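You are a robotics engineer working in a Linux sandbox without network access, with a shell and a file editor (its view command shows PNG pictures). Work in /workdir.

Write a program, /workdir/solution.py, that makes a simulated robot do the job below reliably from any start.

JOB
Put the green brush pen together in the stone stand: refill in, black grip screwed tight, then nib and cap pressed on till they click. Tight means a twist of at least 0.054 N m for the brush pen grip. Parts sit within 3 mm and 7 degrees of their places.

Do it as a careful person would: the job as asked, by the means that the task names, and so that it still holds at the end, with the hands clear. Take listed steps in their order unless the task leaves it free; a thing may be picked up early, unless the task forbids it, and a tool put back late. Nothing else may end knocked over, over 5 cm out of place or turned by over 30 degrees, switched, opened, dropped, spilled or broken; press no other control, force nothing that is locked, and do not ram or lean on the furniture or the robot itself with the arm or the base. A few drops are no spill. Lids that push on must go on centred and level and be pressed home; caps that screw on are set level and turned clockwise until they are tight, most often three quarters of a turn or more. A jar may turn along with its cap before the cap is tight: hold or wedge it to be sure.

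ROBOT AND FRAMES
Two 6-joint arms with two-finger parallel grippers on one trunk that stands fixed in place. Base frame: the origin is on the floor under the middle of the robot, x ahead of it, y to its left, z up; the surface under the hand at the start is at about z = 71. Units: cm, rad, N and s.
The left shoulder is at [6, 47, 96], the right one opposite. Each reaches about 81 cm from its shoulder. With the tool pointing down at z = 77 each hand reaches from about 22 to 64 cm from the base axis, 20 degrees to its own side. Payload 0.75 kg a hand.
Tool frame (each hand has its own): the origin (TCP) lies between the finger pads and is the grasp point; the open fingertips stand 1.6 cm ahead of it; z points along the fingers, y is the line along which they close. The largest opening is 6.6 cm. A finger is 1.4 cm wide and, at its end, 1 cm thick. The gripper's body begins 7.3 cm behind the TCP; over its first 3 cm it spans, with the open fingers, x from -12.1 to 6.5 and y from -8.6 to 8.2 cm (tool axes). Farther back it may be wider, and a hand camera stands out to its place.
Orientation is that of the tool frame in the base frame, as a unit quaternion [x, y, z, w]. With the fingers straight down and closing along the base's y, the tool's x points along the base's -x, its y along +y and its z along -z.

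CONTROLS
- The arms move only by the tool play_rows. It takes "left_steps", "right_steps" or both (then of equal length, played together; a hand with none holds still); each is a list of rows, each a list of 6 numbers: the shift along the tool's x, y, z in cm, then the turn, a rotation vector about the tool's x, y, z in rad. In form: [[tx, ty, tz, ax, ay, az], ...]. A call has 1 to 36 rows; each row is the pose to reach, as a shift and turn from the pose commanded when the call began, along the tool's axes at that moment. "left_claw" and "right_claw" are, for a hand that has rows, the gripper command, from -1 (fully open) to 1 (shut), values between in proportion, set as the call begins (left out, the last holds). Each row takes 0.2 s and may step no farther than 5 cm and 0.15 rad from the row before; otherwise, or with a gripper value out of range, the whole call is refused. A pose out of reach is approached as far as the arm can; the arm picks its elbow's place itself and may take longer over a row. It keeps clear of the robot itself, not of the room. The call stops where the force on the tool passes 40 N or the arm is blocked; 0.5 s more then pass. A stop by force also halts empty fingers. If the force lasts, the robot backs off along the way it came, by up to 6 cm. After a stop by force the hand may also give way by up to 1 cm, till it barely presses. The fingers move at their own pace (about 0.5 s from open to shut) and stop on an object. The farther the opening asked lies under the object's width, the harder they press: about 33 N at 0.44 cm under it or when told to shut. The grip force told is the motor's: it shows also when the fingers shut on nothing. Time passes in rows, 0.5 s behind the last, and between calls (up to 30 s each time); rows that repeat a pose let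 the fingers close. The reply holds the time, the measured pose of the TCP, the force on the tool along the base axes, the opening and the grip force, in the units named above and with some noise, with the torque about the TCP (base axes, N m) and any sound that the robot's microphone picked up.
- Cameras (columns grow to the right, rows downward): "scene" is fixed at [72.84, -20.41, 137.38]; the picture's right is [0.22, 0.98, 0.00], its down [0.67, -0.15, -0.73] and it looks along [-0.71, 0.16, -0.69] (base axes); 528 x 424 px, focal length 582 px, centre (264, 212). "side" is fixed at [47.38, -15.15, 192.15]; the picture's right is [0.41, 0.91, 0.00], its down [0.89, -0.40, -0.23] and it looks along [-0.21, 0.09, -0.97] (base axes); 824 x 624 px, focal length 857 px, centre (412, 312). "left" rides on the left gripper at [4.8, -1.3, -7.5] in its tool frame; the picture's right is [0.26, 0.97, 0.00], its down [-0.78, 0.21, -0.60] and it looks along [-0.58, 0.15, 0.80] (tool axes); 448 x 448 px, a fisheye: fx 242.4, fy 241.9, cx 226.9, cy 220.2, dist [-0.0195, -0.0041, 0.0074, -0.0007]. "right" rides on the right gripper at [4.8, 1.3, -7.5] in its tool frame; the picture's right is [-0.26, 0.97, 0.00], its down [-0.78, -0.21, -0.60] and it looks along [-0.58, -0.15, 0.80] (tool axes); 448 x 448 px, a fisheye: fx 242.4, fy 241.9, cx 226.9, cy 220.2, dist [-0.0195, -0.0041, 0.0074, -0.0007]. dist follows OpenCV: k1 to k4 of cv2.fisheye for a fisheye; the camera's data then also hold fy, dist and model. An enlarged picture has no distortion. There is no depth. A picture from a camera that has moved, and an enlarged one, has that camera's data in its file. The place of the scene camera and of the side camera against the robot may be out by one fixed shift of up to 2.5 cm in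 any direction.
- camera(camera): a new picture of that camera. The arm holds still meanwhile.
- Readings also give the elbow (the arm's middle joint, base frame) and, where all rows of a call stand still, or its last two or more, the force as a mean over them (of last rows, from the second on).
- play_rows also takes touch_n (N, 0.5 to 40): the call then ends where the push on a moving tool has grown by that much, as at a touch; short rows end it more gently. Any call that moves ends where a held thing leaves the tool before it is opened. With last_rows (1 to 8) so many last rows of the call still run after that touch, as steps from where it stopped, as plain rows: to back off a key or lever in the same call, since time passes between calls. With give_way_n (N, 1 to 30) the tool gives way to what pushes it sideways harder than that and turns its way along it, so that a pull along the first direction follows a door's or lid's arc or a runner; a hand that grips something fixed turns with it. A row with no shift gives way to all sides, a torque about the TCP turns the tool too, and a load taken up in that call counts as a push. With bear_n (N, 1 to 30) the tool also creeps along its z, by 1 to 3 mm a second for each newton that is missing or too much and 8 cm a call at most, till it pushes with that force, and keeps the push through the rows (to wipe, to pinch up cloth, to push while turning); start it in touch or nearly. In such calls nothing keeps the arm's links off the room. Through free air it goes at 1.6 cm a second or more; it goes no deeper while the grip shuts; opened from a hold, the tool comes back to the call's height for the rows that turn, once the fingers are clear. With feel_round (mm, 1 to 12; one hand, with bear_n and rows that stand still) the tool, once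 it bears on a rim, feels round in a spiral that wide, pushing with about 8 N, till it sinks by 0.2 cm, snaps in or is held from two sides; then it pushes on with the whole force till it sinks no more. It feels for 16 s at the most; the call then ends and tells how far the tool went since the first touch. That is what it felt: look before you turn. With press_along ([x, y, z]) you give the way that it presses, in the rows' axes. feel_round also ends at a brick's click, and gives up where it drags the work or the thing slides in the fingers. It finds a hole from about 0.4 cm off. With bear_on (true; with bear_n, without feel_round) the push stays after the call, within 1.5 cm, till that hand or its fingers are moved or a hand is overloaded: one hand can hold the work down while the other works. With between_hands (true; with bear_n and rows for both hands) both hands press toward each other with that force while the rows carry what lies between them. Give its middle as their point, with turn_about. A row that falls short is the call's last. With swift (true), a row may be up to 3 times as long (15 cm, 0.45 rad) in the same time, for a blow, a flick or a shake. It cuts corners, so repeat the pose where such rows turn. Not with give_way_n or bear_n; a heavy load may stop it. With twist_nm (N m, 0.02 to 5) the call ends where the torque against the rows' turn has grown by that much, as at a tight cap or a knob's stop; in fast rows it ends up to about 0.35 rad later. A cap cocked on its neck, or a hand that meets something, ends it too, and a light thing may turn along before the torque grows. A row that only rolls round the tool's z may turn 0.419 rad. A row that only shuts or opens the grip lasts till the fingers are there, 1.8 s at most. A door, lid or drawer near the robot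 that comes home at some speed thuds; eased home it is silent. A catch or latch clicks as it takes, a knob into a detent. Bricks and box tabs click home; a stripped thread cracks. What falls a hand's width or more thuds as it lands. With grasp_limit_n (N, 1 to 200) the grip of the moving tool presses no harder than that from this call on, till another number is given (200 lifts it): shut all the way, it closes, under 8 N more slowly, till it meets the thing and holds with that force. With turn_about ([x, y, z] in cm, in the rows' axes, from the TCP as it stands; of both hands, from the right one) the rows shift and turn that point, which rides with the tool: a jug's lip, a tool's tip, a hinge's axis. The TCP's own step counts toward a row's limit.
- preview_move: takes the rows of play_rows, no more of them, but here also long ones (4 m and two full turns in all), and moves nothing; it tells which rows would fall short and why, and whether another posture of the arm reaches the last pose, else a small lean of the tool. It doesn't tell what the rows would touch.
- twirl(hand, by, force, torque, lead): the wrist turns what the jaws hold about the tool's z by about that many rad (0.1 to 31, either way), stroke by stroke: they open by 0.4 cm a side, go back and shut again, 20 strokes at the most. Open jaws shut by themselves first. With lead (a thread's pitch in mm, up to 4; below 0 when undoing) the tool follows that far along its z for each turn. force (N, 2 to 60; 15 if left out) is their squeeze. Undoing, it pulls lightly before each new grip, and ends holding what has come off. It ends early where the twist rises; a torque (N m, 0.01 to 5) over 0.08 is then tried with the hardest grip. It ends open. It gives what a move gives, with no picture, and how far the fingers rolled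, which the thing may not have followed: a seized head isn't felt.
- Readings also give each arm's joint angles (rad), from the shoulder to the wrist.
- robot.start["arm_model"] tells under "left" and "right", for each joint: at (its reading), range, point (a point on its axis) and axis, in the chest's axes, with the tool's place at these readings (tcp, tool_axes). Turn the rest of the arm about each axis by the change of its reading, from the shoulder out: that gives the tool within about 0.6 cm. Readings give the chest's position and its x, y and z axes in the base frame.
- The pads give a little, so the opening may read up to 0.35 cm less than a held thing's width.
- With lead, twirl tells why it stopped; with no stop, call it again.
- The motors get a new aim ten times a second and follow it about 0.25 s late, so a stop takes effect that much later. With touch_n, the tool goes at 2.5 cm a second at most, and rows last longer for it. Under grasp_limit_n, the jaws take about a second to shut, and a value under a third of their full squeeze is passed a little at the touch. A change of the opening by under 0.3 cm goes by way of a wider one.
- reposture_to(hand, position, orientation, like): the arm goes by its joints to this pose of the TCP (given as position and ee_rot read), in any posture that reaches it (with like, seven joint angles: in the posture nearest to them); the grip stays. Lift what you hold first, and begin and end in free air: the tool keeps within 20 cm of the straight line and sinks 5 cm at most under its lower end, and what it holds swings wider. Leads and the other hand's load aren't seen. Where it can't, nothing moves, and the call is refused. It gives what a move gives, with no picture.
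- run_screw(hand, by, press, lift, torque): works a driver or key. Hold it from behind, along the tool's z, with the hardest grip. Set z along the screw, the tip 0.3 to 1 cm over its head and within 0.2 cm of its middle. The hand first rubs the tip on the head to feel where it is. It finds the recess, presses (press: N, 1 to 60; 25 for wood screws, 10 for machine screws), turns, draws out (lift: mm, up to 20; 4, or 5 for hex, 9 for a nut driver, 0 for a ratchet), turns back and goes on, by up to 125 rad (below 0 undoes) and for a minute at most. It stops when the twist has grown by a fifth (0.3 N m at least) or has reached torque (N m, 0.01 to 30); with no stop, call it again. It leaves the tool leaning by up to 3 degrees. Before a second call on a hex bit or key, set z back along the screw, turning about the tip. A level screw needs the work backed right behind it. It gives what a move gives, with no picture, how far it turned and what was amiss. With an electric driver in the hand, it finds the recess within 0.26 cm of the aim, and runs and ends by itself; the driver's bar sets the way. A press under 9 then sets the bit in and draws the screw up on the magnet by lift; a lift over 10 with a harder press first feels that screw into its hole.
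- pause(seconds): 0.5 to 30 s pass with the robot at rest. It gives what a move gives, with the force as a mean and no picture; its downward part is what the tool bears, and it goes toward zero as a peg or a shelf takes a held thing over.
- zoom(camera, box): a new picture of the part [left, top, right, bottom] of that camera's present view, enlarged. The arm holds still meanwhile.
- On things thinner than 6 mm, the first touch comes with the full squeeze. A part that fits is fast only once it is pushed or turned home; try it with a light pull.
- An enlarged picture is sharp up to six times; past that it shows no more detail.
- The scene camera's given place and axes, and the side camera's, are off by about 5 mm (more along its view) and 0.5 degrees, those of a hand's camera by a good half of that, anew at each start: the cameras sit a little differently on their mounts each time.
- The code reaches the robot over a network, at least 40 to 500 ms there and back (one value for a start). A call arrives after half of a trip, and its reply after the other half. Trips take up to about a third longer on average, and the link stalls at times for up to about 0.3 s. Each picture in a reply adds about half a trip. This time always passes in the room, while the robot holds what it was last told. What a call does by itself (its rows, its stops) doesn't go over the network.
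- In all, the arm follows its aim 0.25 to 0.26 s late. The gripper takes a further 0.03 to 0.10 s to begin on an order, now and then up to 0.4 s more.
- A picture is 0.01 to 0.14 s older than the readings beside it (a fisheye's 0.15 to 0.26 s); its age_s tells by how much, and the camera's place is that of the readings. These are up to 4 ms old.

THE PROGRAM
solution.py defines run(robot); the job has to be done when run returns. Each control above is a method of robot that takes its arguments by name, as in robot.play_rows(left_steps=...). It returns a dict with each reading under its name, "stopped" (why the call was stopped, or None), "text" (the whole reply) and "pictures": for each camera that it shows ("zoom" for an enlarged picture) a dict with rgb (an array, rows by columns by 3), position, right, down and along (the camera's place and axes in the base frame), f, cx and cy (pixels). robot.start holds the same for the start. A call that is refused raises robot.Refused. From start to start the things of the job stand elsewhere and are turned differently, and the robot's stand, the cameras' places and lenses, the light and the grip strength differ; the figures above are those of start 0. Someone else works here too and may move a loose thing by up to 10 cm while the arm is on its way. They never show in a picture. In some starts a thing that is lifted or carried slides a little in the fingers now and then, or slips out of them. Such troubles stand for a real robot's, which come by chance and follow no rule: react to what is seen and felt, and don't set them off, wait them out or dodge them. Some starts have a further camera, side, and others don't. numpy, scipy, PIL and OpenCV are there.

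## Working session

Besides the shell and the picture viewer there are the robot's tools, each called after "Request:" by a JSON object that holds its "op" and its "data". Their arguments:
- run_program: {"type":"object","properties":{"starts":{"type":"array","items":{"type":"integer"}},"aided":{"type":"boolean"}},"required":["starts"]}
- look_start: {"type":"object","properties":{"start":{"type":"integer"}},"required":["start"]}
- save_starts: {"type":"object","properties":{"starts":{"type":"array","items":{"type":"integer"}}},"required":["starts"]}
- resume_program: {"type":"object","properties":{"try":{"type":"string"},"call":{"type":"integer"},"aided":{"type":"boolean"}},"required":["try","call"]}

Start 0 reads:
clock: 0.0
left_position: [35.17, 4.08, 97.21]
left_ee_rot: [0.001, 1.0, 0.007, -0.005]
left_ft_force: [0.6, 0.7, 0.6]
left_wrist_torque: [-0.02, 0.0, 0.02]
left_gripper_width: 6.59
left_grip_force: 0.0
left_joint angles: [0.974, 0.62, 0.0, 0.946, 0.0, 1.595, 0.972]
left_elbow: [18.5, 28.43, 117.21]
right_position: [34.26, -24.06, 108.86]
right_ee_rot: [0.0, 1.0, -0.003, -0.003]
right_ft_force: [0.6, -0.4, 0.4]
right_wrist_torque: [-0.01, 0.05, 0.01]
right_gripper_width: 6.59
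right_grip_force: 0.0
right_joint angles: [0.682, 0.026, 0.0, 1.443, 0.0, 1.681, 0.681]
right_elbow: [11.29, -42.75, 125.72]
chest position: [-0.01, -0.02, 95.99]
chest axes: [[1.0, -0.0002, 0.0], [0.0002, 1.0, 0.0], [0.0, 0.0, 1.0]]
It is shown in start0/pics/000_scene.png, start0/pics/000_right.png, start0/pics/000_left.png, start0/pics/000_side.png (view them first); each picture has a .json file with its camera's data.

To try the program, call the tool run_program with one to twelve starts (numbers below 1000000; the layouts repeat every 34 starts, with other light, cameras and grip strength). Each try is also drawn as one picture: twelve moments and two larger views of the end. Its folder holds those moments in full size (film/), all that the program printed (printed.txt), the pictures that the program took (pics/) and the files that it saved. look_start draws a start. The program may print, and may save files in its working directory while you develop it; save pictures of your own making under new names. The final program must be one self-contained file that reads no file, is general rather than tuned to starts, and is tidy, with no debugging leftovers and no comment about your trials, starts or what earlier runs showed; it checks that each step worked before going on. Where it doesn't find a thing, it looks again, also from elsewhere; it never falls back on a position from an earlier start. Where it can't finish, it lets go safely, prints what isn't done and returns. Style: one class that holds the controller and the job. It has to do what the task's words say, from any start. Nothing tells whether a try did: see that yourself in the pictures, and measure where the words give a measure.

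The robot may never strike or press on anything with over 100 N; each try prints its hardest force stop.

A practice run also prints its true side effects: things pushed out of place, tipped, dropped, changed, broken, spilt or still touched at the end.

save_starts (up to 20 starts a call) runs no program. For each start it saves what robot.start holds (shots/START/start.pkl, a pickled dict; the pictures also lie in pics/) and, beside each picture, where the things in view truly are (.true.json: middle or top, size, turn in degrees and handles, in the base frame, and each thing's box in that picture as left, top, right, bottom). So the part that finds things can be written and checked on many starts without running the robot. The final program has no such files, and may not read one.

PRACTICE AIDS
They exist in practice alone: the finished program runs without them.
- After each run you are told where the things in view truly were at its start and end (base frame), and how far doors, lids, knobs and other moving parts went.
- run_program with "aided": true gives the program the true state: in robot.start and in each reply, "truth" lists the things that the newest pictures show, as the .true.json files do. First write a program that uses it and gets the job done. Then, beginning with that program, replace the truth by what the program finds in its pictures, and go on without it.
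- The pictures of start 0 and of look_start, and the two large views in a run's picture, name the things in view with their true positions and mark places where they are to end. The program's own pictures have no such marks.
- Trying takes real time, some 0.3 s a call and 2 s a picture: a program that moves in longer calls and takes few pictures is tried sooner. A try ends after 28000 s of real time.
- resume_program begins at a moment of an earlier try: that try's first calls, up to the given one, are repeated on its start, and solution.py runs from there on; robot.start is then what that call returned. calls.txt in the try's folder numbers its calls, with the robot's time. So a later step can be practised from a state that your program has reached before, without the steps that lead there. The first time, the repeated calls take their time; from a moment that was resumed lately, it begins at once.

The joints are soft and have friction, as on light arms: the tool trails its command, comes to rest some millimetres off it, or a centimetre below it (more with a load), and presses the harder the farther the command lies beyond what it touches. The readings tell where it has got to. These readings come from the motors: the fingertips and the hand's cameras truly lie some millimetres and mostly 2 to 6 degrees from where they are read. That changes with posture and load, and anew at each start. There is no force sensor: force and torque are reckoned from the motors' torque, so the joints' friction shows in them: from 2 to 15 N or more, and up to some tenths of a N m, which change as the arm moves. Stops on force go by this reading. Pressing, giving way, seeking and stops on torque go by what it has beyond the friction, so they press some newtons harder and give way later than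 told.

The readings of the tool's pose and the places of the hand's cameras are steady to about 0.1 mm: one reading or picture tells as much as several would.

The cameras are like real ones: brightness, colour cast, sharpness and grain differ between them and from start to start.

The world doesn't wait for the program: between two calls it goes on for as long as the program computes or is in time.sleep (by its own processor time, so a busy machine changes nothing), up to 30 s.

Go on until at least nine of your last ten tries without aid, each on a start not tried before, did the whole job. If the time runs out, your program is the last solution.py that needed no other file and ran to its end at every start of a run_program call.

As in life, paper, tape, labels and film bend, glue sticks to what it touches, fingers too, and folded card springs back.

```bash
cd /workdir; ls -laR . | head -50; cat start0/pics/*.json; nproc; free -g; python3 -c "import numpy, scipy, cv2, PIL; print(numpy.__version__, scipy.__version__, cv2.__version__, PIL.__version__)"; python3 --version
```

```text
.:
total 16
drwxr-xr-x  4 agent agent 4096 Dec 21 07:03 .
drwxr-xr-x 22 root  root  4096 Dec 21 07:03 ..
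drwxr-xr-x  2 agent agent 4096 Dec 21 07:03 pics
drwxr-xr-x  3 agent agent 4096 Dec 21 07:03 start0

./pics:
total 8
drwxr-xr-x 2 agent agent 4096 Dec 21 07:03 .
drwxr-xr-x 4 agent agent 4096 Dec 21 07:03 ..

./start0:
total 12
drwxr-xr-x 3 agent agent 4096 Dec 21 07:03 .
drwxr-xr-x 4 agent agent 4096 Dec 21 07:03 ..
drwxr-xr-x 2 agent agent 4096 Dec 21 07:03 pics

./start0/pics:
total 1284
drwxr-xr-x 2 agent agent   4096 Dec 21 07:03 .
drwxr-xr-x 3 agent agent   4096 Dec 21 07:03 ..
-rw-r--r-- 1 agent agent    271 Jan  1  1970 000_left.json
-rw-r--r-- 1 agent agent 239131 Jan  1  1970 000_left.png
-rw-r--r-- 1 agent agent    277 Jan  1  1970 000_right.json
-rw-r--r-- 1 agent agent 235080 Jan  1  1970 000_right.png
-rw-r--r-- 1 agent agent    196 Jan  1  1970 000_scene.json
-rw-r--r-- 1 agent agent 265676 Jan  1  1970 000_scene.png
-rw-r--r-- 1 agent agent    196 Jan  1  1970 000_side.json
-rw-r--r-- 1 agent agent 543339 Jan  1  1970 000_side.png
{"position": [30.47, 2.63, 104.71], "right": [-0.2552, 0.9667, 0.0168], "down": [0.7813, 0.196, 0.5924], "along": [0.5694, 0.1643, -0.8055], "f": 242.4, "cx": 226.9, "cy": 220.2, "fy": 241.9, "dist": [-0.0195, -0.0041, 0.0074, -0.0007], "model": "fisheye", "age_s": 0.19}{"position": [29.47, -22.82, 116.45], "right": [0.2551, 0.9669, -0.0076], "down": [0.7801, -0.2011, 0.5925], "along": [0.5714, -0.1571, -0.8055], "f": 242.4, "cx": 226.9, "cy": 220.2, "fy": 241.9, "dist": [-0.0195, -0.0041, 0.0074, -0.0007], "model": "fisheye", "age_s": 0.223}{"position": [72.84, -20.41, 137.38], "right": [0.2206, 0.9754, 0.0], "down": [0.6694, -0.1514, -0.7273], "along": [-0.7093, 0.1605, -0.6864], "f": 582.5, "cx": 264.0, "cy": 212.0, "age_s": 0.052}{"position": [47.38, -15.15, 192.15], "right": [0.4114, 0.9114, 0.0], "down": [0.8875, -0.4006,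 -0.2278], "along": [-0.2076, 0.0937, -0.9737], "f": 857.2, "cx": 412.0, "cy": 312.0, "age_s": 0.048}2
               total        used        free      shared  buff/cache   available
Mem:               3           0           3           0           0           3
Swap:              0           0           0
2.3.5 1.16.1 4.12.0 12.3.0
Python 3.13.15
```

View /workdir/start0/pics/000_scene.png

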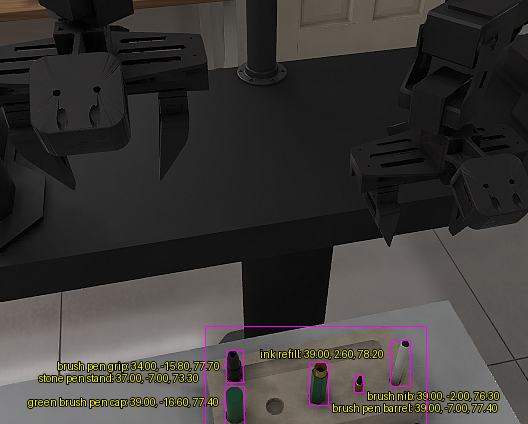

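View /workdir/start0/pics/000_side.png

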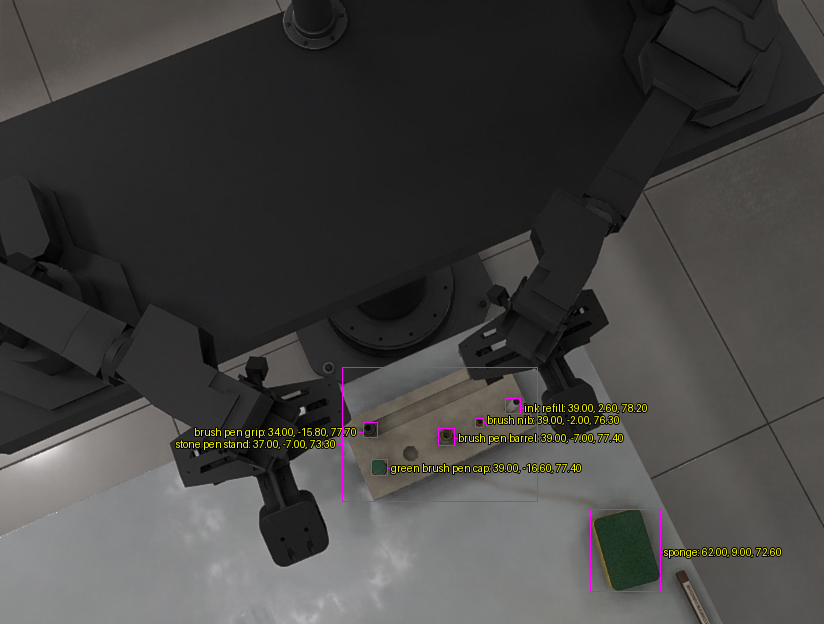

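View /workdir/start0/pics/000_left.png

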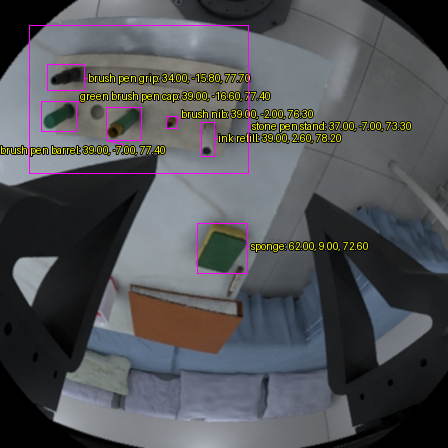

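View /workdir/start0/pics/000_right.png

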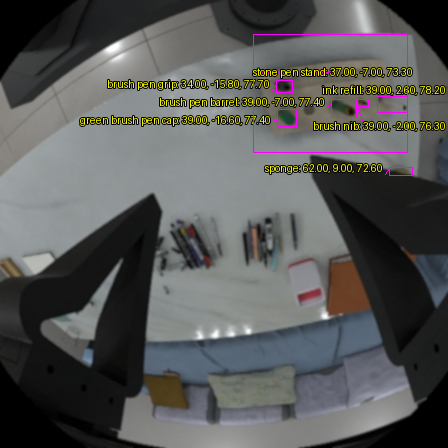

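Request:
{"op": "save_starts", "data": {"starts": [0,1,2,3,4,5,6,7,8,9,10,11,12,13,14,15,16,17,18,19]}}

```text
shots/0: start.pkl, pics/000_scene.true.json, pics/000_right.true.json, pics/000_left.true.json, pics/000_side.true.json
shots/1: start.pkl, pics/000_scene.true.json, pics/000_right.true.json, pics/000_left.true.json, pics/000_side.true.json
shots/2: start.pkl, pics/000_scene.true.json, pics/000_right.true.json, pics/000_left.true.json, pics/000_side.true.json
shots/3: start.pkl, pics/000_scene.true.json, pics/000_right.true.json, pics/000_left.true.json, pics/000_side.true.json
shots/4: start.pkl, pics/000_scene.true.json, pics/000_right.true.json, pics/000_left.true.json, pics/000_side.true.json
shots/5: start.pkl, pics/000_scene.true.json, pics/000_right.true.json, pics/000_left.true.json, pics/000_side.true.json
shots/6: start.pkl, pics/000_scene.true.json, pics/000_right.true.json, pics/000_left.true.json, pics/000_side.true.json
shots/7: start.pkl, pics/000_scene.true.json, pics/000_right.true.json, pics/000_left.true.json, pics/000_side.true.json
shots/8: start.pkl, pics/000_scene.true.json, pics/000_right.true.json, pics/000_left.true.json, pics/000_side.true.json
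shots/9: start.pkl, pics/000_scene.true.json, pics/000_right.true.json, pics/000_left.true.json, pics/000_side.true.json
shots/10: start.pkl, pics/000_scene.true.json, pics/000_right.true.json, pics/000_left.true.json, pics/000_side.true.json
shots/11: start.pkl, pics/000_scene.true.json, pics/000_right.true.json, pics/000_left.true.json, pics/000_side.true.json
shots/12: start.pkl, pics/000_scene.true.json, pics/000_right.true.json, pics/000_left.true.json, pics/000_side.true.json
shots/13: start.pkl, pics/000_scene.true.json, pics/000_right.true.json, pics/000_left.true.json, pics/000_side.true.json
shots/14: start.pkl, pics/000_scene.true.json, pics/000_right.true.json, pics/000_left.true.json, pics/000_side.true.json
shots/15: start.pkl, pics/000_scene.true.json, pics/000_right.true.json, pics/000_left.true.json, pics/000_side.true.json
shots/16: start.pkl, pics/000_scene.true.json, pics/000_right.true.json, pics/000_left.true.json, pics/000_side.true.json
shots/17: start.pkl, pics/000_scene.true.json, pics/000_right.true.json, pics/000_left.true.json, pics/000_side.true.json
shots/18: start.pkl, pics/000_scene.true.json, pics/000_right.true.json, pics/000_left.true.json, pics/000_side.true.json
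shots/19: start.pkl, pics/000_scene.true.json, pics/000_right.true.json, pics/000_left.true.json, pics/000_side.true.json
```

Request:
{"op": "save_starts", "data": {"starts": [20,21,22,23,24,25,26,27,28,29,30,31,32,33,34,35,36,37,38,39]}}

```text
shots/20: start.pkl, pics/000_scene.true.json, pics/000_right.true.json, pics/000_left.true.json, pics/000_side.true.json
shots/21: start.pkl, pics/000_scene.true.json, pics/000_right.true.json, pics/000_left.true.json, pics/000_side.true.json
shots/22: start.pkl, pics/000_scene.true.json, pics/000_right.true.json, pics/000_left.true.json, pics/000_side.true.json
shots/23: start.pkl, pics/000_scene.true.json, pics/000_right.true.json, pics/000_left.true.json, pics/000_side.true.json
shots/24: start.pkl, pics/000_scene.true.json, pics/000_right.true.json, pics/000_left.true.json, pics/000_side.true.json
shots/25: start.pkl, pics/000_scene.true.json, pics/000_right.true.json, pics/000_left.true.json, pics/000_side.true.json
shots/26: start.pkl, pics/000_scene.true.json, pics/000_right.true.json, pics/000_left.true.json, pics/000_side.true.json
shots/27: start.pkl, pics/000_scene.true.json, pics/000_right.true.json, pics/000_left.true.json, pics/000_side.true.json
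shots/28: start.pkl, pics/000_scene.true.json, pics/000_right.true.json, pics/000_left.true.json, pics/000_side.true.json
shots/29: start.pkl, pics/000_scene.true.json, pics/000_right.true.json, pics/000_left.true.json, pics/000_side.true.json
shots/30: start.pkl, pics/000_scene.true.json, pics/000_right.true.json, pics/000_left.true.json, pics/000_side.true.json
shots/31: start.pkl, pics/000_scene.true.json, pics/000_right.true.json, pics/000_left.true.json, pics/000_side.true.json
shots/32: start.pkl, pics/000_scene.true.json, pics/000_right.true.json, pics/000_left.true.json, pics/000_side.true.json
shots/33: start.pkl, pics/000_scene.true.json, pics/000_right.true.json, pics/000_left.true.json, pics/000_side.true.json
shots/34: start.pkl, pics/000_scene.true.json, pics/000_right.true.json, pics/000_left.true.json, pics/000_side.true.json
shots/35: start.pkl, pics/000_scene.true.json, pics/000_right.true.json, pics/000_left.true.json, pics/000_side.true.json
shots/36: start.pkl, pics/000_scene.true.json, pics/000_right.true.json, pics/000_left.true.json, pics/000_side.true.json
shots/37: start.pkl, pics/000_scene.true.json, pics/000_right.true.json, pics/000_left.true.json, pics/000_side.true.json
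shots/38: start.pkl, pics/000_scene.true.json, pics/000_right.true.json, pics/000_left.true.json, pics/000_side.true.json
shots/39: start.pkl, pics/000_scene.true.json, pics/000_right.true.json, pics/000_left.true.json, pics/000_side.true.json
```

```bash
cd /workdir; ls shots/0 shots/0/pics; cat shots/0/pics/000_side.true.json; echo; python3 -c "
import pickle
d=pickle.load(open('shots/0/start.pkl','rb'))
for k,v in d.items():
    if k=='pictures':
        for c,p in v.items():
            print(c,{kk:(vv if kk!='rgb' else vv.shape) for kk,vv in p.items()})
    else: print(k,':',v)
"
```

```text
shots/0:
pics
start.pkl

shots/0/pics:
000_left.json
000_left.png
000_left.true.json
000_right.json
000_right.png
000_right.true.json
000_scene.json
000_scene.png
000_scene.true.json
000_side.json
000_side.png
000_side.true.json
{"time_s": 0.0, "things": [{"name": "ink refill", "centre": [39.0, 2.6, 78.2], "size": [1.0, 1.0, 10.0], "yaw": -90.0, "tilt": 0, "foot_top_z": [73.2, 83.2], "box": [505, 398, 520, 413]}, {"name": "brush pen grip", "centre": [34.0, -15.8, 77.7], "size": [1.7, 1.7, 4.5], "yaw": -72.0, "tilt": 2, "foot_top_z": [75.4, 80.0], "box": [363, 422, 377, 437]}, {"name": "brush nib", "centre": [39.0, -2.0, 76.3], "size": [1.0, 1.0, 4.5], "yaw": -90.0, "tilt": 0, "foot_top_z": [74.1, 78.6], "box": [475, 418, 483, 427]}, {"name": "green brush pen cap", "centre": [39.0, -16.6, 77.4], "size": [1.8, 1.8, 5.6], "yaw": -90.0, "tilt": 0, "foot_top_z": [74.6, 80.2], "box": [371, 459, 387, 475]}, {"name": "brush pen barrel", "centre": [39.0, -7.0, 77.4], "size": [1.6, 1.8, 9.2], "yaw": -90.0, "tilt": 0, "foot_top_z": [72.8, 82.0], "box": [438, 428, 454, 445]}, {"name": "stone pen stand", "centre": [37.0, -7.0, 73.3], "size": [24.0, 11.2, 4.6], "yaw": -90.0, "tilt": 0, "foot_top_z":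 [71.0, 75.6], "box": [342, 367, 537, 501]}, {"name": "sponge", "centre": [62.0, 9.0, 72.6], "corners": [[66.9, 11.2, 71.3], [58.1, 12.7, 71.3], [57.1, 6.8, 72.7], [65.9, 5.3, 73.9]], "top_z": 74.2, "box": [590, 509, 660, 591]}]}
stopped : None
text : clock: 0.0
left_position: [35.17, 4.08, 97.21]
left_ee_rot: [0.001, 1.0, 0.007, -0.005]
left_ft_force: [0.6, 0.7, 0.6]
left_wrist_torque: [-0.02, 0.0, 0.02]
left_gripper_width: 6.59
left_grip_force: 0.0
left_joint angles: [0.974, 0.62, 0.0, 0.946, 0.0, 1.595, 0.972]
left_elbow: [18.5, 28.43, 117.21]
right_position: [34.26, -24.06, 108.86]
right_ee_rot: [0.0, 1.0, -0.003, -0.003]
right_ft_force: [0.6, -0.4, 0.4]
right_wrist_torque: [-0.01, 0.05, 0.01]
right_gripper_width: 6.59
right_grip_force: 0.0
right_joint angles: [0.682, 0.026, 0.0, 1.443, 0.0, 1.681, 0.681]
right_elbow: [11.29, -42.75, 125.72]
chest position: [-0.01, -0.02, 95.99]
chest axes: [[1.0, -0.0002, 0.0], [0.0002, 1.0, 0.0], [0.0, 0.0, 1.0]]
clock : 0.0
left_position : [35.17, 4.08, 97.21]
left_ee_rot : [0.001, 1.0, 0.007, -0.005]
left_ft_force : [0.6, 0.7, 0.6]
left_wrist_torque : [-0.02, 0.0, 0.02]
left_gripper_width : 6.59
left_grip_force : 0.0
left_joint angles : [0.974, 0.62, 0.0, 0.946, 0.0, 1.595, 0.972]
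left_elbow : [18.5, 28.43, 117.21]
right_position : [34.26, -24.06, 108.86]
right_ee_rot : [0.0, 1.0, -0.003, -0.003]
right_ft_force : [0.6, -0.4, 0.4]
right_wrist_torque : [-0.01, 0.05, 0.01]
right_gripper_width : 6.59
right_grip_force : 0.0
right_joint angles : [0.682, 0.026, 0.0, 1.443, 0.0, 1.681, 0.681]
right_elbow : [11.29, -42.75, 125.72]
chest position : [-0.01, -0.02, 95.99]
chest axes : [[1.0, -0.0002, 0.0], [0.0002, 1.0, 0.0], [0.0, 0.0, 1.0]]
scene {'position': array([ 72.84, -20.41, 137.38]), 'right': array([0.2206, 0.9754, 0.    ]), 'down': array([ 0.6694, -0.1514, -0.7273]), 'along': array([-0.7093,  0.1605, -0.6864]), 'f': 582.5, 'cx': 264.0, 'cy': 212.0, 'age_s': 0.052, 'rgb': (424, 528, 3)}
right {'position': array([ 29.47, -22.82, 116.45]), 'right': array([ 0.2551,  0.9669, -0.0076]), 'down': array([ 0.7801, -0.2011,  0.5925]), 'along': array([ 0.5714, -0.1571, -0.8055]), 'f': 242.4, 'cx': 226.9, 'cy': 220.2, 'fy': 241.9, 'dist': array([-0.0195, -0.0041,  0.0074, -0.0007]), 'model': 'fisheye', 'age_s': 0.223, 'rgb': (448, 448, 3)}
left {'position': array([ 30.47,   2.63, 104.71]), 'right': array([-0.2552,  0.9667,  0.0168]), 'down': array([0.7813, 0.196 , 0.5924]), 'along': array([ 0.5694,  0.1643, -0.8055]), 'f': 242.4, 'cx': 226.9, 'cy': 220.2, 'fy': 241.9, 'dist': array([-0.0195, -0.0041,  0.0074, -0.0007]), 'model': 'fisheye', 'age_s': 0.19, 'rgb': (448, 448, 3)}
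side {'position': array([ 47.38, -15.15, 192.15]), 'right': array([0.4114, 0.9114, 0.    ]), 'down': array([ 0.8875, -0.4006, -0.2278]), 'along': array([-0.2076,  0.0937, -0.9737]), 'f': 857.2, 'cx': 412.0, 'cy': 312.0, 'age_s': 0.048, 'rgb': (624, 824, 3)}
arm_model : {'left': {'at': [0.97407, 0.61907, 0.0, 0.9451, 0.0, 1.59506, 0.9725], 'range': [[-3.05433, 3.05433], [-1.81514, 1.22173], [0.0, 0.0], [0.03491, 3.10669], [-3.05433, 3.05433], [-1.8326, 2.19911], [-3.05433, 3.05433]], 'point': [[6.0, 47.0, -4.8], [6.0, 47.0, 0.0], [6.0, 47.0, 0.0], [18.51, 28.59, 20.98], [29.75, 12.05, 21.11], [35.37, 3.77, 21.17], [35.26, 3.93, 10.7]], 'axis': [[0.0, 0.0, -1.0], [0.8272, 0.5619, 0.0], [0.0, 0.0, 0.0], [0.8272, 0.5619, 0.0], [-0.5619, 0.8272, -0.0066], [0.8272, 0.5619, 0.0001], [0.0099, -0.0147, 0.9998]], 'slides': [False, False, False, False, False, False, False], 'tcp': [35.18, 4.07, 1.2], 'tool_axes': [[-1.0, 0.0007, 0.0091], [0.0008, 0.9999, 0.0147], [-0.0091, 0.0147, -0.9999]]}, 'right': {'at': [0.68207, 0.02653, 0.0, 1.44391, -0.00035, 1.68128, 0.68033], 'range': [[-3.05433, 3.05433], [-1.81514, 1.22173], [0.0, 0.0], [0.03491, 3.10669], [-3.05433, 3.05433], [-1.8326, 2.19911], [-3.05433, 3.05433]], 'point': [[6.0, -47.0, -4.81], [6.0, -47.0, 0.0], [6.0, -47.0, 0.0], [11.24, -42.74, 29.83], [26.69, -30.2, 31.83], [34.41, -23.93, 32.83], [34.33, -24.0, 22.36]], 'axis': [[0.0, 0.0, 1.0], [-0.6304, 0.7763, 0.0], [0.0, 0.0, 0.0], [-0.6304, 0.7763, 0.0], [0.7724, 0.6273, 0.1001], [-0.6304, 0.7763, -0.0003], [-0.0077, -0.0066, -0.9999]], 'slides': [False, False, False, False, False, False, False], 'tcp': [34.26, -24.06, 12.86], 'tool_axes': [[-1.0, -0.0008, 0.0069], [-0.0009, 1.0, -0.0066], [-0.0069, -0.0066, -1.0]]}}
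```

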